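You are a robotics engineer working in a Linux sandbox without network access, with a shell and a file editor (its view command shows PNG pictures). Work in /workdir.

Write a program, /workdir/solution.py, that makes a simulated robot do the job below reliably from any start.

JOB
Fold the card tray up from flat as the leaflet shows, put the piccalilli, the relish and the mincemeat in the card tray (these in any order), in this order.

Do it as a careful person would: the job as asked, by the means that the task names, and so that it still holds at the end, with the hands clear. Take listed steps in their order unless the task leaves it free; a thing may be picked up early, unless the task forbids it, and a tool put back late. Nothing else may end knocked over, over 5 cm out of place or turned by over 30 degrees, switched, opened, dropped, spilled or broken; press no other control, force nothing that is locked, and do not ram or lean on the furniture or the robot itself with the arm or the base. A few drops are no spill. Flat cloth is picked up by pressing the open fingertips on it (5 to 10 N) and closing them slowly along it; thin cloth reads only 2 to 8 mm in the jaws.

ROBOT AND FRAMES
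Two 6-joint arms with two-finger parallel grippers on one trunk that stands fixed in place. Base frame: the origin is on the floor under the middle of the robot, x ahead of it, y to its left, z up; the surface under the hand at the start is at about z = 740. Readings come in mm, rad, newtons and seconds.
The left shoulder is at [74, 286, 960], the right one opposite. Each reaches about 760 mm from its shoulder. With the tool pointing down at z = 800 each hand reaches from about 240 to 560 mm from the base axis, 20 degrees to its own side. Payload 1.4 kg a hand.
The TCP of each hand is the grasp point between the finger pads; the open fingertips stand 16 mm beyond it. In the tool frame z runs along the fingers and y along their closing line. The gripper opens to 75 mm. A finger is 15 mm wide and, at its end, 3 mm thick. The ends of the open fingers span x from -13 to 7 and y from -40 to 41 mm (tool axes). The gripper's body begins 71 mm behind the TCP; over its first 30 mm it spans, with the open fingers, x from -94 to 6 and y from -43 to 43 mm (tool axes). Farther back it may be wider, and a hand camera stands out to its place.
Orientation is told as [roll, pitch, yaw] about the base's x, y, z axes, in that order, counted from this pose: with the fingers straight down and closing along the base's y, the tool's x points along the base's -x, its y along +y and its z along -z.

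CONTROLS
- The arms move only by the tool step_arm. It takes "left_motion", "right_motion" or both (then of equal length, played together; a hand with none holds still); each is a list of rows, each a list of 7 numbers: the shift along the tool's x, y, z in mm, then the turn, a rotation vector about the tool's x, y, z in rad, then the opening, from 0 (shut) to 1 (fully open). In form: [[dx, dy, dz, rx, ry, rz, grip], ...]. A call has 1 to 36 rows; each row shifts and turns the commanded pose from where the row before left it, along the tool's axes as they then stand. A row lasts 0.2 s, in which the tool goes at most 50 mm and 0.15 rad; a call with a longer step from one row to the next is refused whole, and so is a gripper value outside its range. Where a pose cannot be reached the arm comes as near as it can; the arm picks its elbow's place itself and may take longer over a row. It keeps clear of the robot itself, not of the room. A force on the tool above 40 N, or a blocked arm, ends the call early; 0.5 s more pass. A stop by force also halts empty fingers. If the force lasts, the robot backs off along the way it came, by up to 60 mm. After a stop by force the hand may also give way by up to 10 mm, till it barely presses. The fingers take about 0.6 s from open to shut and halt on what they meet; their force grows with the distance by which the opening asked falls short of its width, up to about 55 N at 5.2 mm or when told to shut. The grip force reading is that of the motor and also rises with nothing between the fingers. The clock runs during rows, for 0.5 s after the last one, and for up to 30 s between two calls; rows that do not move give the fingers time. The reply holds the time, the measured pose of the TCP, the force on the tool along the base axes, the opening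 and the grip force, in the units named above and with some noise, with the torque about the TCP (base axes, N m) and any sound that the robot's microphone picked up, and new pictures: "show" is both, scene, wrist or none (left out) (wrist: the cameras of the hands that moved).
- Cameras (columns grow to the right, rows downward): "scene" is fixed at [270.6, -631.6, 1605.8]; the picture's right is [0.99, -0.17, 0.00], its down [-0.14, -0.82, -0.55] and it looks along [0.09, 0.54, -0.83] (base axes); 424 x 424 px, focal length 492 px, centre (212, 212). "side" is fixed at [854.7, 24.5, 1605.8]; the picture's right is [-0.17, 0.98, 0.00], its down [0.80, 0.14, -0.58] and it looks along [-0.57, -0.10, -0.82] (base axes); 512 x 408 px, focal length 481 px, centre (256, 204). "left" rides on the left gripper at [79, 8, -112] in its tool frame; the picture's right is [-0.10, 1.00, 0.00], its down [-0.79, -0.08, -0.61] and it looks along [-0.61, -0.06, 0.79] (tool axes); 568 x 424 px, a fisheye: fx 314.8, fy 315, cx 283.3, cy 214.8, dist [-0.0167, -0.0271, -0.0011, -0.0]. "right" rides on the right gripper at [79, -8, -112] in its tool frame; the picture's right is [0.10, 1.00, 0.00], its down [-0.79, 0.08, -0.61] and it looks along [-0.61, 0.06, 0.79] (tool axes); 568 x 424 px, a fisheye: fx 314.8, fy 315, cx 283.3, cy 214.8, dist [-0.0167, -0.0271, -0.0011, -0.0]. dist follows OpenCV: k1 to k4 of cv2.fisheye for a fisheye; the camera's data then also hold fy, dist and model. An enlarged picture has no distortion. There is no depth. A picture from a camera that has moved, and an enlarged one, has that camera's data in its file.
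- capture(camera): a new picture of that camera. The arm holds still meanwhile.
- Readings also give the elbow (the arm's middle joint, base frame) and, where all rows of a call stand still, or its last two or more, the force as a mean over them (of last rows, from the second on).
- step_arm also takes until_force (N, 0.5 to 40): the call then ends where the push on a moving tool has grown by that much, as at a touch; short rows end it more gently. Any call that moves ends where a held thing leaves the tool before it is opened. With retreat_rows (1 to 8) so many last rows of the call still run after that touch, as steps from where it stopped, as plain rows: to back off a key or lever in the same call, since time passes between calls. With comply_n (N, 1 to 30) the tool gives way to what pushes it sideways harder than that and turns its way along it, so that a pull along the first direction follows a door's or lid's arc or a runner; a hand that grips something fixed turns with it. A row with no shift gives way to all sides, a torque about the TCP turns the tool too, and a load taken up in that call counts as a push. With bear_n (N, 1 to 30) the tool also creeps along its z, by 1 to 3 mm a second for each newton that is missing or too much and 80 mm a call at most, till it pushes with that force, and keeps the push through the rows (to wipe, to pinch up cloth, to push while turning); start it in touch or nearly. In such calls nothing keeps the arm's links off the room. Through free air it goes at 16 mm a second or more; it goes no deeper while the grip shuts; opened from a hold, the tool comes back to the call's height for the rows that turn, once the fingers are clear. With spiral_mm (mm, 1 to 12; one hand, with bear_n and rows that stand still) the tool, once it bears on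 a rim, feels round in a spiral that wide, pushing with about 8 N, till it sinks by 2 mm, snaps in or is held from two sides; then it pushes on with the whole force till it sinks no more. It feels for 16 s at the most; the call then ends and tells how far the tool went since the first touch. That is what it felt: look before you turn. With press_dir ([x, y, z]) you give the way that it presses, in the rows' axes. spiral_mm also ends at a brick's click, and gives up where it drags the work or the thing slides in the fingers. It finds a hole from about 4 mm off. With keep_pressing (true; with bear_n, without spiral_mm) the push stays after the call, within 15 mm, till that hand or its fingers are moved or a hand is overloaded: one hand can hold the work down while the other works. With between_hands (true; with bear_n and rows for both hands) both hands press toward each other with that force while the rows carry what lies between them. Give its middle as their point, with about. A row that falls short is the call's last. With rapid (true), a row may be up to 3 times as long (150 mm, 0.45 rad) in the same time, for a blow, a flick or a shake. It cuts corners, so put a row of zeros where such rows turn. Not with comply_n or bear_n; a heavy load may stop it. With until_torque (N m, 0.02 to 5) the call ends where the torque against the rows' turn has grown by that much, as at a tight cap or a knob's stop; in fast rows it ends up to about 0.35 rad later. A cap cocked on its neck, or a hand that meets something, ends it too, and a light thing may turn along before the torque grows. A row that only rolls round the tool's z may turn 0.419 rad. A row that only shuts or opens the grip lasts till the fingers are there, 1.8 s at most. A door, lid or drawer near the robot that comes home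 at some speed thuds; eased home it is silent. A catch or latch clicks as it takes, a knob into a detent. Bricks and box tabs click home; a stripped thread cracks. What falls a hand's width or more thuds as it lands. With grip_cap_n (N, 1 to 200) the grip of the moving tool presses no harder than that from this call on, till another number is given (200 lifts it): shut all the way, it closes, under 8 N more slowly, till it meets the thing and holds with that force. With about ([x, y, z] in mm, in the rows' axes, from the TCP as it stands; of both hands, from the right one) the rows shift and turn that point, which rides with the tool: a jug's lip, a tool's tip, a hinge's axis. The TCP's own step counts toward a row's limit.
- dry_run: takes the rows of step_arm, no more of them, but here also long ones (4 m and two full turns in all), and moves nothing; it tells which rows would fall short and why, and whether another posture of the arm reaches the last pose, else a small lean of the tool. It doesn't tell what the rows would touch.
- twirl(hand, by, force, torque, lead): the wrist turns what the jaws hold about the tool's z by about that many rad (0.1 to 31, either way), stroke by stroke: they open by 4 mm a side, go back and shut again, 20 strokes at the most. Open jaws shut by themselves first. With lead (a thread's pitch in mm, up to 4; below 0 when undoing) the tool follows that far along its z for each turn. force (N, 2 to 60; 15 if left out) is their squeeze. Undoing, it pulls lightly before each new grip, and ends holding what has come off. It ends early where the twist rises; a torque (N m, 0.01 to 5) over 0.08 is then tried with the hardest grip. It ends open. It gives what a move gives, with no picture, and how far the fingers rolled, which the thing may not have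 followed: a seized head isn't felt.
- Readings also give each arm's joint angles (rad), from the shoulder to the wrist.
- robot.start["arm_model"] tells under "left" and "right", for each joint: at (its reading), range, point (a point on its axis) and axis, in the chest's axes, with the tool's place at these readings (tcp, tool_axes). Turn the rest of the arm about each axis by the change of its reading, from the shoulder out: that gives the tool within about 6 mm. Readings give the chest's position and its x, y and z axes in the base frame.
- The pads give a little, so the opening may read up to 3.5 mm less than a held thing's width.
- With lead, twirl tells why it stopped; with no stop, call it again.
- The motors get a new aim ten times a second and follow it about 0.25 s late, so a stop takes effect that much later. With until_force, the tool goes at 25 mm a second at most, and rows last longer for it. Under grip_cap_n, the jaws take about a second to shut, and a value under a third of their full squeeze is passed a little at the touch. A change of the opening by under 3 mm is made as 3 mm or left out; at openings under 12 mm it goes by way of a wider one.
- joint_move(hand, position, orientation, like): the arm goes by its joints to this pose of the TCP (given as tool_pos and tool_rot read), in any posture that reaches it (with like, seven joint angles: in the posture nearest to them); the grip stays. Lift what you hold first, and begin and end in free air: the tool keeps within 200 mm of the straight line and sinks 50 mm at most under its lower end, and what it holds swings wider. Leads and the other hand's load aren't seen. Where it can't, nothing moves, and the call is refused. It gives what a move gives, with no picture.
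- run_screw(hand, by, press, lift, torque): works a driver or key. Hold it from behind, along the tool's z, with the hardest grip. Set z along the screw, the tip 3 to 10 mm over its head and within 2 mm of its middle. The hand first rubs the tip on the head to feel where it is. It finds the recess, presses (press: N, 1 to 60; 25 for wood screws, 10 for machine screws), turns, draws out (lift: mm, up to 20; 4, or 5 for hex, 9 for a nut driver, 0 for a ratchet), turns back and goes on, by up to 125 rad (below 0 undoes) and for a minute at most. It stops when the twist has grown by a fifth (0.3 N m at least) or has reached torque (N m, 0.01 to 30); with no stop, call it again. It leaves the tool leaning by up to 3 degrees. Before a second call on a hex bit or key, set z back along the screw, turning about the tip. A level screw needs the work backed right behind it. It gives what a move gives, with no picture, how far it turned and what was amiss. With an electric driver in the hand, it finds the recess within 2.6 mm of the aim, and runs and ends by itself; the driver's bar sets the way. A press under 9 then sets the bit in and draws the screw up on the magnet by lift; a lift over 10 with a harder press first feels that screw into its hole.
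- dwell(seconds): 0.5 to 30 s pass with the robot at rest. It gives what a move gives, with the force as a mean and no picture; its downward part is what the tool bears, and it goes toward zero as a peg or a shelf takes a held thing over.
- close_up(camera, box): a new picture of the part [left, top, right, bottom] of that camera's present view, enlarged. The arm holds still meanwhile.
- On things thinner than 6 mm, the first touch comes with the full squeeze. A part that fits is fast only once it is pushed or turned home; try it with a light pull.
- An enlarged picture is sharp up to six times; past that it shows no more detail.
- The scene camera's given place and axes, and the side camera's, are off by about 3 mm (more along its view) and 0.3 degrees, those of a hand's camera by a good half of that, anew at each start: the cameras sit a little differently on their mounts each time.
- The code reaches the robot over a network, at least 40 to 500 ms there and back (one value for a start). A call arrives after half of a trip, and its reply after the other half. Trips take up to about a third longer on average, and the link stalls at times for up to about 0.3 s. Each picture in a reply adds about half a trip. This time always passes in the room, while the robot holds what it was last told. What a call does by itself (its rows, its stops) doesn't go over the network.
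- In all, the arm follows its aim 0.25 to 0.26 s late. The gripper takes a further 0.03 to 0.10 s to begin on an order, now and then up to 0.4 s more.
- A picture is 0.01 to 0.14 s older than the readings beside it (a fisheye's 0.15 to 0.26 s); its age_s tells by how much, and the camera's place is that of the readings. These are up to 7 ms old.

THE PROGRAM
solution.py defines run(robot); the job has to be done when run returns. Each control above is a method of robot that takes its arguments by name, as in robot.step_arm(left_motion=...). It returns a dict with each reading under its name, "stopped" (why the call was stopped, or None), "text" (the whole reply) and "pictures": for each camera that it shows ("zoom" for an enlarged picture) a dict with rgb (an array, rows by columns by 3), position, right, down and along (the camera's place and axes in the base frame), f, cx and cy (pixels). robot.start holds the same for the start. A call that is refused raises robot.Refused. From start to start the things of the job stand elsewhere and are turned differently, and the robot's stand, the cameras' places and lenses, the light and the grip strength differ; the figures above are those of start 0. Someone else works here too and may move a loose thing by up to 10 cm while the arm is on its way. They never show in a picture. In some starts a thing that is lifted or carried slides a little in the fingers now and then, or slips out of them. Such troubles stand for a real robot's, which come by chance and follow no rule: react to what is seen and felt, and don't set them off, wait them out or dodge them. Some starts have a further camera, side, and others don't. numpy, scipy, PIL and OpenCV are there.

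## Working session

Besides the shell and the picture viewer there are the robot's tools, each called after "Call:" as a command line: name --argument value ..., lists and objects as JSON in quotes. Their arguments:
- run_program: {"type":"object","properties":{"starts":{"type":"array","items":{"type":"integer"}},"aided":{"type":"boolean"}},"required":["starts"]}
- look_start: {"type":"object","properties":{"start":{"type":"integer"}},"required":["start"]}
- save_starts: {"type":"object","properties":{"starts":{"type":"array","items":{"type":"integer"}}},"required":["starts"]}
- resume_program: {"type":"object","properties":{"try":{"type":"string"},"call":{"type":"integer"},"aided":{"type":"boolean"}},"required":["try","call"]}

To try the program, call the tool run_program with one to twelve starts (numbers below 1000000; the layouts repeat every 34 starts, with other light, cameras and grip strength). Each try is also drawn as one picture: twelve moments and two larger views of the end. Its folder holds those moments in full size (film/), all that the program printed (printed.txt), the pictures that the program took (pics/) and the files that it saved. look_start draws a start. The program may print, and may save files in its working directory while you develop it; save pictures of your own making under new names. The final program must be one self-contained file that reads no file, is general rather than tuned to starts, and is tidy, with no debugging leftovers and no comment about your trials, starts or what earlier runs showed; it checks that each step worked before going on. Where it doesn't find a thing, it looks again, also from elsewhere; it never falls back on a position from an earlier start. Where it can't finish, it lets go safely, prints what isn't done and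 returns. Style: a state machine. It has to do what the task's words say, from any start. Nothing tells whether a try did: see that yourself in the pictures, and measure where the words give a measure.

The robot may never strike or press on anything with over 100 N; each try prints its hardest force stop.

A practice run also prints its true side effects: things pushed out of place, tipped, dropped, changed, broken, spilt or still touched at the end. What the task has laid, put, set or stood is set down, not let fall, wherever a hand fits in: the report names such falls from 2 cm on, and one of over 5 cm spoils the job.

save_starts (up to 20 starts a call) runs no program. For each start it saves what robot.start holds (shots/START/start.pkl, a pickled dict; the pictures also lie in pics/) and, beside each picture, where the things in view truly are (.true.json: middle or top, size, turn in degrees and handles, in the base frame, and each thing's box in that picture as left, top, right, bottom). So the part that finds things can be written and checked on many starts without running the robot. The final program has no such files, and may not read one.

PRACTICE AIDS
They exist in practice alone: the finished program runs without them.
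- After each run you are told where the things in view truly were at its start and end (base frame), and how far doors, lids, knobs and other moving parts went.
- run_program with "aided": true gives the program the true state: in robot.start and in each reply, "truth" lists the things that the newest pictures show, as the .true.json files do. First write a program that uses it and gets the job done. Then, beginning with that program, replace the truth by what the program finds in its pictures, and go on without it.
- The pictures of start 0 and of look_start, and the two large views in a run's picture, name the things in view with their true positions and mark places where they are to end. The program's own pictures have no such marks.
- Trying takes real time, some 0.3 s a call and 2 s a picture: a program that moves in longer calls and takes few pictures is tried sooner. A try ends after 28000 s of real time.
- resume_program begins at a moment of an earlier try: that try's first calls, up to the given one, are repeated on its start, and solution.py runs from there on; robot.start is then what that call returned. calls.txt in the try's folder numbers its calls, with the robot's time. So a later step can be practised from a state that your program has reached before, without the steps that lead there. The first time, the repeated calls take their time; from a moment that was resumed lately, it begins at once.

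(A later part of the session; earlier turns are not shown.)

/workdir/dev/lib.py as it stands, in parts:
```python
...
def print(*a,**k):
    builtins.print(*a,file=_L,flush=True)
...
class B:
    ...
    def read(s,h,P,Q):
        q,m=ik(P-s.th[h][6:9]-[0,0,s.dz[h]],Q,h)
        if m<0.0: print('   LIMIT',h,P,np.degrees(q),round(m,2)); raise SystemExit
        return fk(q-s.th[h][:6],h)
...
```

Call:
run_program --starts '[8,20,1,3,4,6,9,10]' --aided true

```text
start 8: the program ran to its end; ended at 848 s after 316 calls; force stops 0; side effects: none; picture: runs/093_start8/film.png
truly, at the start (base frame, mm): card tray middle [430.0, -57.0, 741.0], turned 73.0 degrees; piccalilli middle [395.0, 297.0, 775.0], turned -58.0 degrees; card tray inside top [426.0, -56.0, 743.0], turned 73.0 degrees; relish middle [466.0, -304.0, 775.0], turned -100.0 degrees; mincemeat middle [604.0, -58.0, 775.0], turned -163.0 degrees; card tray left wall top middle [382.0, -215.0, 741.0], turned to -0.0 degrees (shut 90.0, open 0.0); card tray left inner wall middle [374.0, -240.0, 741.0], turned to -0.0 degrees (shut 90.0, open 0.0); card tray left back ear middle [315.0, -162.0, 741.0], turned to 0.0 degrees (shut 90.0, open 0.0); card tray left outer wall middle [390.0, -188.0, 741.0], turned to 0.0 degrees (shut 90.0, open 0.0); card tray left front ear middle [467.0, -208.0, 741.0], turned to -0.0 degrees (shut 90.0, open 0.0); card tray back wall middle [353.0, -33.0, 741.0], turned to -0.0 degrees (shut 90.0, open 0.0); card tray right back ear middle [393.0, 95.0, 741.0], turned to -0.0 degrees (shut 90.0, open 0.0); card tray front wall middle [507.0, -80.0, 741.0], turned to -0.0 degrees (shut 90.0, open 0.0); card tray right outer wall middle [470.0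, 75.0, 741.0], turned to 0.0 degrees (shut 90.0, open 0.0); card tray right wall top middle [478.0, 101.0, 741.0], turned to -0.0 degrees (shut 90.0, open 0.0); card tray right inner wall middle [485.0, 127.0, 741.0], turned to -0.0 degrees (shut 90.0, open 0.0)
truly, at the end (base frame, mm): card tray middle [418.0, -10.0, 741.0], turned 76.0 degrees; piccalilli middle [431.0, 407.0, 775.0], turned -57.0 degrees; card tray inside top [414.0, -9.0, 743.0], turned 76.0 degrees; relish middle [548.0, -314.0, 775.0], turned -85.0 degrees; mincemeat middle [604.0, -58.0, 775.0], turned -163.0 degrees; card tray right wall top middle [445.0, 97.0, 791.0], turned to 69.5 degrees (shut 90.0, open 0.0); card tray right back ear middle [411.0, 106.0, 767.0], turned to 89.5 degrees (shut 90.0, open 0.0); card tray right inner wall middle [444.0, 93.0, 768.0], turned to 109.1 degrees (shut 90.0, open 0.0); card tray right outer wall middle [446.0, 100.0, 766.0], turned to 89.8 degrees (shut 90.0, open 0.0); card tray left inner wall middle [372.0, -186.0, 761.0], turned to 52.4 degrees (shut 90.0, open 0.0); card tray left back ear middle [356.0, -108.0, 767.0], turned to 88.5 degrees (shut 90.0, open 0.0); card tray left front ear middle [424.0, -127.0, 767.0], turned to 85.3 degrees (shut 90.0, open 0.0); card tray right front ear middle [479.0, 88.0, 767.0], turned to 89.5 degrees (shut 90.0, open 0.0); card tray left wall top middle [376.0, -169.0, 742.0], turned to 0.9 degrees (shut 90.0, open 0.0); card tray left outer wall middle [383.0, -143.0, 742.0], turned to 0.2 degrees (shut 90.0, open 0.0); card tray back wall middle [360.0, 5.0, 765.0], turned to 82.9 degrees (shut 90.0, open 0.0)
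truly, parts that move: card tray left wall top turns from 90 (shut) to 0 (open) degrees: -0 at the start, -0 to 9.6 on the way, 0.9 at the end; card tray left inner wall turns from 90 (shut) to 0 (open) degrees: -0 at the start, -0 to 68.5 on the way, 52.4 at the end; card tray left back ear turns from 90 (shut) to 0 (open) degrees: 0 at the start, -5 to 163.9 on the way, 88.5 at the end; card tray left outer wall turns from 90 (shut) to 0 (open) degrees: 0 at the start, -0.4 to 1.7 on the way, 0.2 at the end; card tray left front ear turns from 90 (shut) to 0 (open) degrees: -0 at the start, -10.7 to 151.8 on the way, 85.3 at the end; card tray back wall turns from 90 (shut) to 0 (open) degrees: -0 at the start, -0 to 136.9 on the way, 82.9 at the end; card tray right back ear turns from 90 (shut) to 0 (open) degrees: -0 at the start, -5 to 162.8 on the way, 89.5 at the end; card tray front wall turns from 90 (shut) to 0 (open) degrees: -0 at the start, -0 to 139.7 on the way, 82.9 at the end

start 20: the program ran to its end; ended at 1128 s after 440 calls; force stops 0; side effects: none; picture: runs/093_start20/film.png
truly, at the start (base frame, mm): card tray middle [475.0, 140.0, 741.0], turned -64.0 degrees; piccalilli middle [316.0, 347.0, 775.0], turned -98.0 degrees; card tray inside top [478.0, 142.0, 743.0], turned -64.0 degrees; relish middle [468.0, -218.0, 775.0], turned -119.0 degrees; mincemeat middle [315.0, -243.0, 775.0], turned 48.0 degrees; card tray left front ear middle [345.0, 226.0, 741.0], turned to -0.0 degrees (shut 90.0, open 0.0); card tray left outer wall middle [415.0, 264.0, 741.0], turned to 0.0 degrees (shut 90.0, open 0.0); card tray left wall top middle [403.0, 288.0, 741.0], turned to -0.0 degrees (shut 90.0, open 0.0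); card tray front wall middle [402.0, 105.0, 741.0], turned to -0.0 degrees (shut 90.0, open 0.0); card tray left inner wall middle [391.0, 312.0, 741.0], turned to -0.0 degrees (shut 90.0, open 0.0); card tray right front ear middle [462.0, -16.0, 741.0], turned to 0.0 degrees (shut 90.0, open 0.0); card tray left back ear middle [487.0, 295.0, 741.0], turned to 0.0 degrees (shut 90.0, open 0.0); card tray back wall middle [547.0, 175.0, 741.0], turned to -0.0 degrees (shut 90.0, open 0.0); card tray right outer wall middle [535.0, 16.0, 741.0], turned to 0.0 degrees (shut 90.0, open 0.0); card tray right wall top middle [547.0, -8.0, 741.0], turned to -0.0 degrees (shut 90.0, open 0.0); card tray right inner wall middle [559.0, -32.0, 741.0], turned to -0.0 degrees (shut 90.0, open 0.0)
truly, at the end (base frame, mm): card tray middle [388.0, -22.0, 741.0], turned -100.0 degrees; piccalilli middle [407.0, 36.0, 778.0], turned -153.0 degrees; card tray inside top [392.0, -22.0, 743.0], turned -100.0 degrees; relish middle [394.0, -24.0, 778.0], turned -64.0 degrees; mincemeat middle [384.0, -84.0, 778.0], turned 84.0 degrees; card tray right wall top middle [370.0, -130.0, 790.0], turned to 79.4 degrees (shut 90.0, open 0.0); card tray left wall top middle [406.0, 87.0, 790.0], turned to 85.8 degrees (shut 90.0, open 0.0); card tray right outer wall middle [369.0, -133.0, 766.0], turned to 89.5 degrees (shut 90.0, open 0.0); card tray right inner wall middle [370.0, -126.0, 767.0], turned to 99.6 degrees (shut 90.0, open 0.0); card tray right back ear middle [401.0, -135.0, 764.0], turned to 89.5 degrees (shut 90.0, open 0.0); card tray left outer wall middle [407.0, 90.0, 766.0], turned to 89.4 degrees (shut 90.0, open 0.0); card tray left back ear middle [438.0,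 82.0, 764.0], turned to 89.5 degrees (shut 90.0, open 0.0); card tray left inner wall middle [406.0, 83.0, 766.0], turned to 93.3 degrees (shut 90.0, open 0.0); card tray left front ear middle [374.0, 92.0, 764.0], turned to 89.5 degrees (shut 90.0, open 0.0); card tray back wall middle [444.0, -31.0, 766.0], turned to 89.4 degrees (shut 90.0, open 0.0); card tray front wall middle [332.0, -12.0, 766.0], turned to 89.4 degrees (shut 90.0, open 0.0)
truly, parts that move: card tray left front ear turns from 90 (shut) to 0 (open) degrees: -0 at the start, -12.3 to 163.7 on the way, 89.5 at the end; card tray left outer wall turns from 90 (shut) to 0 (open) degrees: 0 at the start, -1 to 91.2 on the way, 89.4 at the end; card tray left wall top turns from 90 (shut) to 0 (open) degrees: -0 at the start, -0.3 to 87.3 on the way, 85.8 at the end; card tray front wall turns from 90 (shut) to 0 (open) degrees: -0 at the start, -0 to 140.4 on the way, 89.4 at the end; card tray left inner wall turns from 90 (shut) to 0 (open) degrees: -0 at the start, -0 to 125.6 on the way, 93.3 at the end; card tray right front ear turns from 90 (shut) to 0 (open) degrees: 0 at the start, -12.3 to 163.7 on the way, 89.5 at the end; card tray left back ear turns from 90 (shut) to 0 (open) degrees: 0 at the start, -13.1 to 141.4 on the way, 89.5 at the end; card tray back wall turns from 90 (shut) to 0 (open) degrees: -0 at the start, -0 to 140.8 on the way, 89.4 at the end

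start 1: the program ran to its end; ended at 1011 s after 370 calls; force stops 0; side effects: none; picture: runs/093_start1/film.png
truly, at the start (base frame, mm): card tray middle [371.0, -20.0, 741.0], turned 58.0 degrees; piccalilli middle [398.0, 399.0, 775.0], turned -40.0 degrees; card tray inside top [368.0, -17.0, 743.0], turned 58.0 degrees; relish middle [539.0, -308.0, 775.0], turned 57.0 degrees; mincemeat middle [387.0, -218.0, 775.0], turned -10.0 degrees; card tray right back ear middle [375.0, 136.0, 741.0], turned to -0.0 degrees (shut 90.0, open 0.0); card tray back wall middle [303.0, 23.0, 741.0], turned to -0.0 degrees (shut 90.0, open 0.0); card tray right outer wall middle [444.0, 97.0, 741.0], turned to 0.0 degrees (shut 90.0, open 0.0); card tray right wall top middle [459.0, 120.0, 741.0], turned to -0.0 degrees (shut 90.0, open 0.0); card tray left outer wall middle [298.0, -136.0, 741.0], turned to 0.0 degrees (shut 90.0, open 0.0); card tray left wall top middle [284.0, -159.0, 741.0], turned to -0.0 degrees (shut 90.0, open 0.0); card tray left inner wall middle [269.0, -182.0, 741.0], turned to -0.0 degrees (shut 90.0, open 0.0); card tray right inner wall middle [473.0, 143.0, 741.0], turned to -0.0 degrees (shut 90.0, open 0.0); card tray left front ear middle [367.0, -176.0, 741.0], turned to -0.0 degrees (shut 90.0, open 0.0); card tray left back ear middle [233.0, -92.0, 741.0], turned to 0.0 degrees (shut 90.0, open 0.0); card tray right front ear middle [510.0, 52.0, 741.0], turned to 0.0 degrees (shut 90.0, open 0.0)
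truly, at the end (base frame, mm): card tray middle [381.0, -2.0, 741.0], turned 76.0 degrees; piccalilli middle [397.0, 59.0, 778.0], turned -99.0 degrees; card tray inside top [377.0, -1.0, 743.0], turned 76.0 degrees; relish middle [363.0, -61.0, 778.0], turned 44.0 degrees; mincemeat middle [381.0, -2.0, 778.0], turned 21.0 degrees; card tray right wall top middle [408.0, 105.0, 790.0], turned to 85.0 degrees (shut 90.0, open 0.0); card tray left wall top middle [353.0, -108.0, 790.0], turned to 80.1 degrees (shut 90.0, open 0.0); card tray right outer wall middle [409.0, 108.0, 766.0], turned to 89.4 degrees (shut 90.0, open 0.0); card tray right inner wall middle [407.0, 101.0, 766.0], turned to 94.1 degrees (shut 90.0, open 0.0); card tray right back ear middle [377.0, 113.0, 764.0], turned to 89.5 degrees (shut 90.0, open 0.0); card tray right front ear middle [439.0, 97.0, 764.0], turned to 89.5 degrees (shut 90.0, open 0.0); card tray left outer wall middle [352.0, -112.0, 766.0], turned to 89.5 degrees (shut 90.0, open 0.0); card tray left front ear middle [385.0, -116.0, 764.0], turned to 89.5 degrees (shut 90.0, open 0.0); card tray left inner wall middle [354.0, -105.0, 767.0], turned to 99.0 degrees (shut 90.0, open 0.0); card tray left back ear middle [322.0, -100.0, 764.0], turned to 89.5 degrees (shut 90.0, open 0.0); card tray back wall middle [326.0, 13.0, 766.0], turned to 89.4 degrees (shut 90.0, open 0.0)
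truly, parts that move: card tray right back ear turns from 90 (shut) to 0 (open) degrees: -0 at the start, -7.8 to 163.1 on the way, 89.5 at the end; card tray back wall turns from 90 (shut) to 0 (open) degrees: -0 at the start, -0 to 138.3 on the way, 89.4 at the end; card tray right outer wall turns from 90 (shut) to 0 (open) degrees: 0 at the start, -0.7 to 91.1 on the way, 89.4 at the end; card tray right wall top turns from 90 (shut) to 0 (open) degrees: -0 at the start, -0.3 to 86.5 on the way, 85 at the end; card tray left outer wall turns from 90 (shut) to 0 (open) degrees: 0 at the start, -0.1 to 90.7 on the way, 89.5 at the end; card tray left wall top turns from 90 (shut) to 0 (open) degrees: -0 at the start, -2.1 to 81.6 on the way, 80.1 at the end; card tray left inner wall turns from 90 (shut) to 0 (open) degrees: -0 at the start, -0 to 130.6 on the way, 99 at the end; card tray right inner wall turns from 90 (shut) to 0 (open) degrees: -0 at the start, -0 to 123.8 on the way, 94.1 at the end

start 3: the program ran to its end; ended at 909 s after 365 calls; force stops 0; side effects: none; picture: runs/093_start3/film.png
truly, at the start (base frame, mm): card tray middle [407.0, -47.0, 741.0], turned -117.0 degrees; piccalilli middle [292.0, 281.0, 775.0], turned -128.0 degrees; card tray inside top [411.0, -49.0, 743.0], turned -117.0 degrees; relish middle [509.0, -283.0, 775.0], turned 179.0 degrees; mincemeat middle [345.0, -414.0, 775.0], turned 45.0 degrees; card tray right wall top middle [332.0, -193.0, 741.0], turned to -0.0 degrees (shut 90.0, open 0.0); card tray right inner wall middle [320.0, -217.0, 741.0], turned to -0.0 degrees (shut 90.0, open 0.0); card tray right outer wall middle [344.0, -169.0, 741.0], turned to 0.0 degrees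 (shut 90.0, open 0.0); card tray right back ear middle [416.0, -202.0, 741.0], turned to -0.0 degrees (shut 90.0, open 0.0); card tray front wall middle [335.0, -10.0, 741.0], turned to -0.0 degrees (shut 90.0, open 0.0); card tray right front ear middle [275.0, -130.0, 741.0], turned to 0.0 degrees (shut 90.0, open 0.0); card tray left front ear middle [398.0, 109.0, 741.0], turned to -0.0 degrees (shut 90.0, open 0.0); card tray back wall middle [479.0, -83.0, 741.0], turned to -0.0 degrees (shut 90.0, open 0.0); card tray left outer wall middle [470.0, 76.0, 741.0], turned to 0.0 degrees (shut 90.0, open 0.0); card tray left wall top middle [482.0, 100.0, 741.0], turned to -0.0 degrees (shut 90.0, open 0.0); card tray left inner wall middle [494.0, 124.0, 741.0], turned to -0.0 degrees (shut 90.0, open 0.0)
truly, at the end (base frame, mm): card tray middle [393.0, 25.0, 741.0], turned -97.0 degrees; piccalilli middle [402.0, 86.0, 778.0], turned -179.0 degrees; card tray inside top [397.0, 25.0, 743.0], turned -97.0 degrees; relish middle [385.0, -44.0, 778.0], turned -142.0 degrees; mincemeat middle [396.0, 21.0, 778.0], turned 83.0 degrees; card tray left wall top middle [407.0, 135.0, 790.0], turned to 87.9 degrees (shut 90.0, open 0.0); card tray right wall top middle [379.0, -84.0, 790.0], turned to 78.9 degrees (shut 90.0, open 0.0); card tray left outer wall middle [407.0, 138.0, 766.0], turned to 89.4 degrees (shut 90.0, open 0.0); card tray right outer wall middle [379.0, -87.0, 766.0], turned to 89.5 degrees (shut 90.0, open 0.0); card tray left back ear middle [439.0, 131.0, 764.0], turned to 89.5 degrees (shut 90.0, open 0.0); card tray left inner wall middle [407.0, 131.0, 766.0], turned to 91.2 degrees (shut 90.0, open 0.0); card tray right front ear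 middle [347.0, -80.0, 764.0], turned to 89.5 degrees (shut 90.0, open 0.0); card tray right inner wall middle [379.0, -80.0, 767.0], turned to 100.1 degrees (shut 90.0, open 0.0); card tray left front ear middle [375.0, 139.0, 764.0], turned to 89.5 degrees (shut 90.0, open 0.0); card tray right back ear middle [411.0, -88.0, 764.0], turned to 89.5 degrees (shut 90.0, open 0.0); card tray back wall middle [449.0, 18.0, 766.0], turned to 89.4 degrees (shut 90.0, open 0.0)
truly, parts that move: card tray right wall top turns from 90 (shut) to 0 (open) degrees: -0 at the start, -1.1 to 80.4 on the way, 78.9 at the end; card tray right inner wall turns from 90 (shut) to 0 (open) degrees: -0 at the start, -0 to 130.8 on the way, 100.1 at the end; card tray right outer wall turns from 90 (shut) to 0 (open) degrees: 0 at the start, -0.2 to 90.7 on the way, 89.5 at the end; card tray right back ear turns from 90 (shut) to 0 (open) degrees: -0 at the start, -8.3 to 147.8 on the way, 89.5 at the end; card tray front wall turns from 90 (shut) to 0 (open) degrees: -0 at the start, -0 to 141.1 on the way, 89.4 at the end; card tray right front ear turns from 90 (shut) to 0 (open) degrees: 0 at the start, -13.8 to 164.4 on the way, 89.5 at the end; card tray left front ear turns from 90 (shut) to 0 (open) degrees: -0 at the start, -13.8 to 166.6 on the way, 89.5 at the end; card tray back wall turns from 90 (shut) to 0 (open) degrees: -0 at the start, -0 to 138.5 on the way, 89.4 at the end

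start 4: the program ran to its end; ended at 970 s after 378 calls; force stops 0; side effects: none; picture: runs/093_start4/film.png
truly, at the start (base frame, mm): card tray middle [415.0, 38.0, 741.0], turned 77.0 degrees; piccalilli middle [291.0, 277.0, 775.0], turned 21.0 degrees; card tray inside top [411.0, 39.0, 743.0], turned 77.0 degrees; relish middle [406.0, -294.0, 775.0], turned 178.0 degrees; mincemeat middle [557.0, -221.0, 775.0], turned -157.0 degrees; card tray left back ear middle [307.0, -75.0, 741.0], turned to 0.0 degrees (shut 90.0, open 0.0); card tray left inner wall middle [372.0, -149.0, 741.0], turned to -0.0 degrees (shut 90.0, open 0.0); card tray left wall top middle [378.0, -122.0, 741.0], turned to -0.0 degrees (shut 90.0, open 0.0); card tray left outer wall middle [384.0, -96.0, 741.0], turned to 0.0 degrees (shut 90.0, open 0.0); card tray back wall middle [336.0, 56.0, 741.0], turned to -0.0 degrees (shut 90.0, open 0.0); card tray left front ear middle [462.0, -110.0, 741.0], turned to -0.0 degrees (shut 90.0, open 0.0); card tray right back ear middle [368.0, 187.0, 741.0], turned to -0.0 degrees (shut 90.0, open 0.0); card tray right outer wall middle [445.0, 172.0, 741.0], turned to 0.0 degrees (shut 90.0, open 0.0); card tray front wall middle [493.0, 20.0, 741.0], turned to -0.0 degrees (shut 90.0, open 0.0); card tray right wall top middle [452.0, 199.0, 741.0], turned to -0.0 degrees (shut 90.0, open 0.0); card tray right inner wall middle [458.0, 225.0, 741.0], turned to -0.0 degrees (shut 90.0, open 0.0)
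truly, at the end (base frame, mm): card tray middle [398.0, -13.0, 741.0], turned 74.0 degrees; piccalilli middle [417.0, 47.0, 778.0], turned -40.0 degrees; card tray inside top [394.0, -12.0, 743.0], turned 74.0 degrees; relish middle [399.0, -11.0, 778.0], turned -152.0 degrees; mincemeat middle [381.0, -71.0, 778.0], turned 157.0 degrees; card tray left wall top middle [368.0, -119.0, 790.0], turned to 79.2 degrees (shut 90.0, open 0.0); card tray right wall top middle [428.0, 93.0, 789.0], turned to 89.5 degrees (shut 90.0, open 0.0); card tray left outer wall middle [367.0, -122.0, 766.0], turned to 89.5 degrees (shut 90.0, open 0.0); card tray left front ear middle [399.0, -128.0, 764.0], turned to 89.5 degrees (shut 90.0, open 0.0); card tray left inner wall middle [369.0, -115.0, 767.0], turned to 99.8 degrees (shut 90.0, open 0.0); card tray right outer wall middle [429.0, 96.0, 766.0], turned to 89.4 degrees (shut 90.0, open 0.0); card tray left back ear middle [337.0, -110.0, 764.0], turned to 89.5 degrees (shut 90.0, open 0.0); card tray right back ear middle [397.0, 102.0, 764.0], turned to 89.5 degrees (shut 90.0, open 0.0); card tray right inner wall middle [427.0, 90.0, 766.0], turned to 89.7 degrees (shut 90.0, open 0.0); card tray right front ear middle [459.0, 84.0, 764.0], turned to 89.5 degrees (shut 90.0, open 0.0); card tray front wall middle [453.0, -28.0, 766.0], turned to 89.4 degrees (shut 90.0, open 0.0)
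truly, parts that move: card tray left back ear turns from 90 (shut) to 0 (open) degrees: 0 at the start, -10.9 to 162.9 on the way, 89.5 at the end; card tray left inner wall turns from 90 (shut) to 0 (open) degrees: -0 at the start, -0 to 129.2 on the way, 99.8 at the end; card tray left wall top turns from 90 (shut) to 0 (open) degrees: -0 at the start, -0.4 to 80.7 on the way, 79.2 at the end; card tray left outer wall turns from 90 (shut) to 0 (open) degrees: 0 at the start, -0.4 to 90.7 on the way, 89.5 at the end; card tray back wall turns from 90 (shut) to 0 (open) degrees: -0 at the start, -0 to 139.8 on the way, 89.4 at the end; card tray left front ear turns from 90 (shut) to 0 (open) degrees: -0 at the start, -16.5 to 137.7 on the way, 89.5 at the end; card tray right back ear turns from 90 (shut) to 0 (open) degrees: -0 at the start, -10.9 to 165 on the way, 89.5 at the end; card tray right outer wall turns from 90 (shut) to 0 (open) degrees: 0 at the start, -1.9 to 90.7 on the way, 89.4 at the end

start 6: the program ran to its end; ended at 1085 s after 398 calls; force stops 0; side effects: none; picture: runs/093_start6/film.png
truly, at the start (base frame, mm): card tray middle [386.0, 81.0, 741.0], turned -90.0 degrees; piccalilli middle [496.0, 335.0, 775.0], turned -9.0 degrees; card tray inside top [390.0, 81.0, 743.0], turned -90.0 degrees; relish middle [310.0, -312.0, 775.0], turned 79.0 degrees; mincemeat middle [446.0, -203.0, 775.0], turned 120.0 degrees; card tray front wall middle [305.0, 81.0, 741.0], turned to -0.0 degrees (shut 90.0, open 0.0); card tray left front ear middle [306.0, 215.0, 741.0], turned to -0.0 degrees (shut 90.0, open 0.0); card tray right front ear middle [307.0, -54.0, 741.0], turned to 0.0 degrees (shut 90.0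, open 0.0); card tray right inner wall middle [386.0, -111.0, 741.0], turned to -0.0 degrees (shut 90.0, open 0.0); card tray left outer wall middle [385.0, 218.0, 741.0], turned to 0.0 degrees (shut 90.0, open 0.0); card tray right wall top middle [386.0, -84.0, 741.0], turned to -0.0 degrees (shut 90.0, open 0.0); card tray left wall top middle [385.0, 246.0, 741.0], turned to -0.0 degrees (shut 90.0, open 0.0); card tray right outer wall middle [386.0, -57.0, 741.0], turned to 0.0 degrees (shut 90.0, open 0.0); card tray left inner wall middle [385.0, 273.0, 741.0], turned to -0.0 degrees (shut 90.0, open 0.0); card tray back wall middle [467.0, 81.0, 741.0], turned to -0.0 degrees (shut 90.0, open 0.0); card tray left back ear middle [465.0, 215.0, 741.0], turned to 0.0 degrees (shut 90.0, open 0.0)
truly, at the end (base frame, mm): card tray middle [379.0, -7.0, 741.0], turned -102.0 degrees; piccalilli middle [393.0, 53.0, 778.0], turned -72.0 degrees; card tray inside top [383.0, -8.0, 743.0], turned -102.0 degrees; relish middle [379.0, -8.0, 778.0], turned 111.0 degrees; mincemeat middle [366.0, -67.0, 778.0], turned 159.0 degrees; card tray right wall top middle [356.0, -115.0, 790.0], turned to 84.1 degrees (shut 90.0, open 0.0); card tray left wall top middle [403.0, 101.0, 790.0], turned to 84.1 degrees (shut 90.0, open 0.0); card tray right outer wall middle [355.0, -118.0, 766.0], turned to 89.4 degrees (shut 90.0, open 0.0); card tray left outer wall middle [404.0, 104.0, 766.0], turned to 89.4 degrees (shut 90.0, open 0.0); card tray right back ear middle [387.0, -122.0, 764.0], turned to 89.5 degrees (shut 90.0, open 0.0); card tray right inner wall middle [356.0, -111.0, 767.0], turned to 95.0 degrees (shut 90.0, open 0.0); card tray left inner wall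 middle [402.0, 97.0, 767.0], turned to 95.0 degrees (shut 90.0, open 0.0); card tray left back ear middle [434.0, 93.0, 764.0], turned to 89.5 degrees (shut 90.0, open 0.0); card tray right front ear middle [324.0, -108.0, 764.0], turned to 89.5 degrees (shut 90.0, open 0.0); card tray left front ear middle [371.0, 107.0, 764.0], turned to 89.5 degrees (shut 90.0, open 0.0); card tray back wall middle [435.0, -19.0, 766.0], turned to 89.4 degrees (shut 90.0, open 0.0)
truly, parts that move: card tray front wall turns from 90 (shut) to 0 (open) degrees: -0 at the start, -0 to 140 on the way, 89.4 at the end; card tray left front ear turns from 90 (shut) to 0 (open) degrees: -0 at the start, -11.4 to 164.6 on the way, 89.5 at the end; card tray right front ear turns from 90 (shut) to 0 (open) degrees: 0 at the start, -11.4 to 163.7 on the way, 89.5 at the end; card tray right inner wall turns from 90 (shut) to 0 (open) degrees: -0 at the start, -0 to 132.9 on the way, 95 at the end; card tray left outer wall turns from 90 (shut) to 0 (open) degrees: 0 at the start, -1.2 to 90.6 on the way, 89.4 at the end; card tray right wall top turns from 90 (shut) to 0 (open) degrees: -0 at the start, -1.7 to 85.5 on the way, 84.1 at the end; card tray left wall top turns from 90 (shut) to 0 (open) degrees: -0 at the start, -0 to 85.6 on the way, 84.1 at the end; card tray right outer wall turns from 90 (shut) to 0 (open) degrees: 0 at the start, -0.1 to 90.7 on the way, 89.4 at the end

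start 9: the program ran to its end; ended at 1111 s after 430 calls; force stops 0; side effects: none; picture: runs/093_start9/film.png
truly, at the start (base frame, mm): card tray middle [369.0, 62.0, 741.0], turned -127.0 degrees; piccalilli middle [257.0, 307.0, 775.0], turned 31.0 degrees; card tray inside top [372.0, 60.0, 743.0], turned -127.0 degrees; relish middle [551.0, -177.0, 775.0], turned -159.0 degrees; mincemeat middle [238.0, -311.0, 775.0], turned 180.0 degrees; card tray front wall middle [305.0, 111.0, 741.0], turned to -0.0 degrees (shut 90.0, open 0.0); card tray right back ear middle [350.0, -93.0, 741.0], turned to -0.0 degrees (shut 90.0, open 0.0); card tray right inner wall middle [253.0, -90.0, 741.0], turned to -0.0 degrees (shut 90.0, open 0.0); card tray right wall top middle [269.0, -69.0, 741.0], turned to -0.0 degrees (shut 90.0, open 0.0); card tray right outer wall middle [286.0, -47.0, 741.0], turned to 0.0 degrees (shut 90.0, open 0.0); card tray left front ear middle [388.0, 217.0, 741.0], turned to -0.0 degrees (shut 90.0, open 0.0); card tray left outer wall middle [453.0, 171.0, 741.0], turned to 0.0 degrees (shut 90.0, open 0.0); card tray right front ear middle [224.0, 3.0, 741.0], turned to 0.0 degrees (shut 90.0, open 0.0); card tray left wall top middle [469.0, 193.0, 741.0], turned to -0.0 degrees (shut 90.0, open 0.0); card tray back wall middle [433.0, 13.0, 741.0], turned to -0.0 degrees (shut 90.0, open 0.0); card tray left inner wall middle [485.0, 214.0, 741.0], turned to -0.0 degrees (shut 90.0, open 0.0)
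truly, at the end (base frame, mm): card tray middle [380.0, -12.0, 741.0], turned -101.0 degrees; piccalilli middle [272.0, 435.0, 775.0], turned 30.0 degrees; card tray inside top [384.0, -13.0, 743.0], turned -101.0 degrees; relish middle [551.0, -177.0, 775.0], turned -159.0 degrees; mincemeat middle [240.0, -402.0, 775.0], turned 180.0 degrees; card tray right wall top middle [358.0, -120.0, 789.0], turned to 92.2 degrees (shut 90.0, open 0.0); card tray left wall top middle [402.0, 96.0, 790.0], turned to 79.5 degrees (shut 90.0, open 0.0); card tray right outer wall middle [358.0, -123.0, 766.0], turned to 89.4 degrees (shut 90.0, open 0.0); card tray right inner wall middle [359.0, -116.0, 766.0], turned to 86.9 degrees (shut 90.0, open 0.0); card tray right back ear middle [390.0, -126.0, 765.0], turned to 89.5 degrees (shut 90.0, open 0.0); card tray right front ear middle [327.0, -114.0, 765.0], turned to 89.5 degrees (shut 90.0, open 0.0); card tray left outer wall middle [402.0, 99.0, 766.0], turned to 89.5 degrees (shut 90.0, open 0.0); card tray left inner wall middle [401.0, 92.0, 767.0], turned to 99.5 degrees (shut 90.0, open 0.0); card tray left back ear middle [433.0, 90.0, 765.0], turned to 89.5 degrees (shut 90.0, open 0.0); card tray back wall middle [436.0, -23.0, 766.0], turned to 89.4 degrees (shut 90.0, open 0.0); card tray front wall middle [324.0, -1.0, 766.0], turned to 89.4 degrees (shut 90.0, open 0.0)
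truly, parts that move: card tray front wall turns from 90 (shut) to 0 (open) degrees: -0 at the start, -0 to 141.2 on the way, 89.4 at the end; card tray right back ear turns from 90 (shut) to 0 (open) degrees: -0 at the start, -6.7 to 143.7 on the way, 89.5 at the end; card tray right inner wall turns from 90 (shut) to 0 (open) degrees: -0 at the start, -0 to 130.1 on the way, 86.9 at the end; card tray right wall top turns from 90 (shut) to 0 (open) degrees: -0 at the start, -2 to 93.8 on the way, 92.2 at the end; card tray right outer wall turns from 90 (shut) to 0 (open) degrees: 0 at the start, -0.2 to 90.7 on the way, 89.4 at the end; card tray left front ear turns from 90 (shut) to 0 (open) degrees: -0 at the start, -13.9 to 164.2 on the way, 89.5 at the end; card tray left outer wall turns from 90 (shut) to 0 (open) degrees: 0 at the start, -0.3 to 91.6 on the way, 89.5 at the end; card tray right front ear turns from 90 (shut) to 0 (open) degrees: 0 at the start, -13.9 to 162.7 on the way, 89.5 at the end

start 10: the program ran to its end; ended at 1078 s after 412 calls; force stops 0; side effects: none; picture: runs/093_start10/film.png
truly, at the start (base frame, mm): card tray middle [447.0, 20.0, 741.0], turned -54.0 degrees; piccalilli middle [243.0, 166.0, 775.0], turned 4.0 degrees; card tray inside top [451.0, 22.0, 743.0], turned -54.0 degrees; relish middle [286.0, -263.0, 775.0], turned 73.0 degrees; mincemeat middle [443.0, -343.0, 775.0], turned -49.0 degrees; card tray left front ear middle [304.0, 81.0, 741.0], turned to -0.0 degrees (shut 90.0, open 0.0); card tray right front ear middle [463.0, -135.0, 741.0], turned to 0.0 degrees (shut 90.0, open 0.0); card tray left outer wall middle [366.0, 131.0, 741.0], turned to 0.0 degrees (shut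 90.0, open 0.0); card tray left wall top middle [350.0, 153.0, 741.0], turned to -0.0 degrees (shut 90.0, open 0.0); card tray left inner wall middle [334.0, 174.0, 741.0], turned to -0.0 degrees (shut 90.0, open 0.0); card tray front wall middle [382.0, -28.0, 741.0], turned to -0.0 degrees (shut 90.0, open 0.0); card tray left back ear middle [432.0, 175.0, 741.0], turned to 0.0 degrees (shut 90.0, open 0.0); card tray right outer wall middle [529.0, -91.0, 741.0], turned to 0.0 degrees (shut 90.0, open 0.0); card tray right wall top middle [545.0, -113.0, 741.0], turned to -0.0 degrees (shut 90.0, open 0.0); card tray right inner wall middle [561.0, -134.0, 741.0], turned to -0.0 degrees (shut 90.0, open 0.0); card tray back wall middle [512.0, 68.0, 741.0], turned to -0.0 degrees (shut 90.0, open 0.0)
truly, at the end (base frame, mm): card tray middle [400.0, -20.0, 741.0], turned -101.0 degrees; piccalilli middle [414.0, 43.0, 778.0], turned -52.0 degrees; card tray inside top [404.0, -21.0, 743.0], turned -101.0 degrees; relish middle [403.0, -21.0, 778.0], turned 107.0 degrees; mincemeat middle [390.0, -80.0, 778.0], turned -15.0 degrees; card tray right wall top middle [379.0, -128.0, 790.0], turned to 79.8 degrees (shut 90.0, open 0.0); card tray left wall top middle [421.0, 88.0, 790.0], turned to 85.3 degrees (shut 90.0, open 0.0); card tray right outer wall middle [379.0, -132.0, 766.0], turned to 89.5 degrees (shut 90.0, open 0.0); card tray right inner wall middle [380.0, -125.0, 767.0], turned to 99.2 degrees (shut 90.0, open 0.0); card tray right front ear middle [348.0, -122.0, 764.0], turned to 89.5 degrees (shut 90.0, open 0.0); card tray right back ear middle [411.0, -134.0, 764.0], turned to 89.5 degrees (shut 90.0, open 0.0); card tray left outer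 wall middle [421.0, 91.0, 766.0], turned to 89.4 degrees (shut 90.0, open 0.0); card tray left inner wall middle [420.0, 84.0, 766.0], turned to 93.8 degrees (shut 90.0, open 0.0); card tray left back ear middle [452.0, 82.0, 764.0], turned to 89.5 degrees (shut 90.0, open 0.0); card tray front wall middle [344.0, -9.0, 766.0], turned to 89.4 degrees (shut 90.0, open 0.0); card tray back wall middle [456.0, -31.0, 766.0], turned to 89.4 degrees (shut 90.0, open 0.0)
truly, parts that move: card tray left front ear turns from 90 (shut) to 0 (open) degrees: -0 at the start, -19.7 to 163.4 on the way, 89.5 at the end; card tray right front ear turns from 90 (shut) to 0 (open) degrees: 0 at the start, -19.7 to 163.3 on the way, 89.5 at the end; card tray left outer wall turns from 90 (shut) to 0 (open) degrees: 0 at the start, -1.1 to 90.7 on the way, 89.4 at the end; card tray left wall top turns from 90 (shut) to 0 (open) degrees: -0 at the start, -0.3 to 86.9 on the way, 85.3 at the end; card tray left inner wall turns from 90 (shut) to 0 (open) degrees: -0 at the start, -0 to 125.8 on the way, 93.8 at the end; card tray front wall turns from 90 (shut) to 0 (open) degrees: -0 at the start, -0 to 143.1 on the way, 89.4 at the end; card tray left back ear turns from 90 (shut) to 0 (open) degrees: 0 at the start, -13 to 150.7 on the way, 89.5 at the end; card tray right outer wall turns from 90 (shut) to 0 (open) degrees: 0 at the start, -0.3 to 90.7 on the way, 89.5 at the end
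```

```bash
cd /workdir; cat > tmp/sum.py <<'E'
import sys,glob,re
for d in sorted(glob.glob('/workdir/runs/%s*'%sys.argv[1])):
    out=[]; T=open(d+'/log.txt').read()
    for blk in re.split(r'^@',T,flags=re.M)[1:]:
        head,*rest=blk.split('\n'); w=head.split(); name=w[2]; args=''.join({'1':'+','-1':'-'}.get(a,a) if name not in('park','load') else a for a in w[3:])
        s={'pry_flap':'pry','crease_flap':'cr','raise_wall':'raise','press_wall':'pw','fold_ear':'ear','lift_end':'lift','roll_end':'roll','press_end':'pe','shift_tray':'shift','seek_jars':'seek'}.get(name,name)+args
        tr=[l for l in rest if l.startswith(('   true','   fit'))]
        if tr and name in('press_wall','fold_ear','roll_end','press_end'):
            v=tr[-1].split('|')[0].split(); n=lambda k,m:'/'.join(v[v.index(k)+1:v.index(k)+1+m]); e='L' if w[3]=='1' else 'R'
            if name=='press_wall': s+='(%s)'%n('W',2)
            if name=='fold_ear' and args=='--': s+='(W%s E%s)'%(n('W',2),n('E',4))
            if name in('roll_end','press_end'): s+='(%s)'%n(e,3)
        for l in rest:
            if 'left the tool' in l and l.startswith('   #'): s+='~'
            elif 'click' in l and l.startswith('   #'): s+='*'*l.count('click')
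            elif l.startswith('   #'): s+=' {%s}'%re.sub(r' +',' ',l.replace('step_arm','').replace('stopped in',''))[1:75]
            elif l and not l.startswith(' ') and not l.startswith('fold: stopped'): s+=' <%s>'%l[:70]
        out.append(('@%s '%w[0] if '{' in s or ('<' in s and name!='finish') else '')+s)
    t=' '.join(out).replace('pry+ cr+ pry- cr-','flaps').replace('ear++ ear+- ear-+ ear--','ears').replace('the tray is folded and holds the three jars.','')
    print('==',d.split('_')[-1],t)
E
python3 tmp/sum.py 093
```

```text
== start1 survey park0 drag drag tune flaps raise- pw-(1/82) raise+ pw+(82/82) ears(W81/82 E80/90/77/92) lift+ roll+(90/80/98)~** pe+(89/85/94) lift- roll-(90/80/99)** pe-(90/80/99) load2 load1 load0 finish <Done: > <end #370 t1011 clicks 4>
== start10 survey park2 park1 park0 drag drag drag tune flaps raise- pw-(1/85) raise+ pw+(84/85) ears(W82/85 E85/92/81/90) lift+ roll+(89/85/94)~** pe+(89/85/94) lift- roll-(90/80/99)~** pe-(90/80/99) load0 load1 load2 finish <Done: > <end #412 t1077 clicks 4>
== start20 survey park1 park0 park2 drag drag park0 seek park1 drag tune flaps raise- pw-(1/84) raise+ pw+(84/83) ears(W83/84 E80/91/82/90) lift+ roll+(89/85/94)~** pe+(89/86/93) lift- roll-(90/79/100)** pe-(90/79/100) load2 load1 load0 finish <Done: > <end #440 t1128 clicks 4>
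== start3 survey park2 park1 drag tune flaps raise- pw-(1/84) raise+ pw+(82/83) ears(W83/84 E84/90/83/90) lift+ roll+(89/87/92)~** pe+(89/88/91) lift- roll-(90/79/100)** pe-(90/79/100) load2 load0 load1 finish <Done: > <end #365 t909 clicks 4>
== start4 survey park2 park1 drag tune flaps raise- pw-(1/83) raise+ pw+(84/83) ears(W82/83 E84/91/78/88) lift+ roll+(90/73/106)~~~ pe+(89/90/90)** lift- roll-(90/79/100)~** pe-(90/79/100) load0 load1 load2 finish <Done: > <end #378 t970 clicks 4>
== start6 survey park1 @26 park0 <park: the jar has slipped from the hand> recover seek park0 drag tune flaps raise- pw-(1/83) raise+ pw+(84/83) ears(W82/84 E82/88/80/89) lift+ roll+(89/83/96)~** pe+(89/84/95) lift- roll-(89/82/97)** pe-(89/84/95) load2 load0 load1 finish <Done: > <end #398 t1085 clicks 4>
== start8 survey park1 park0 drag tune flaps raise- pw-(1/81) raise+ pw+(83/81) ears(W83/82 E78/91/85/88) lift+ roll+(90/70/109) roll+(52/41/73) roll+(90/70/109) @316 roll+ <Not done: the tray is not folded and locked; 3 of the jars are not in > <end #316 t848 clicks 0>
== start9 survey park1 park2 drag drag tune flaps raise- pw-(1/84) raise+ pw+(82/83) ears(W81/84 E82/93/81/90) lift+ roll+(90/80/99)** pe+(90/80/99) lift- roll-(90/81/98)** pe-(89/92/87) load0 seek load2 seek load2 seek load2 seek @430 load2 <Not done: 3 of the jars are not in the tray> <end #430 t1110 clicks 4>
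```

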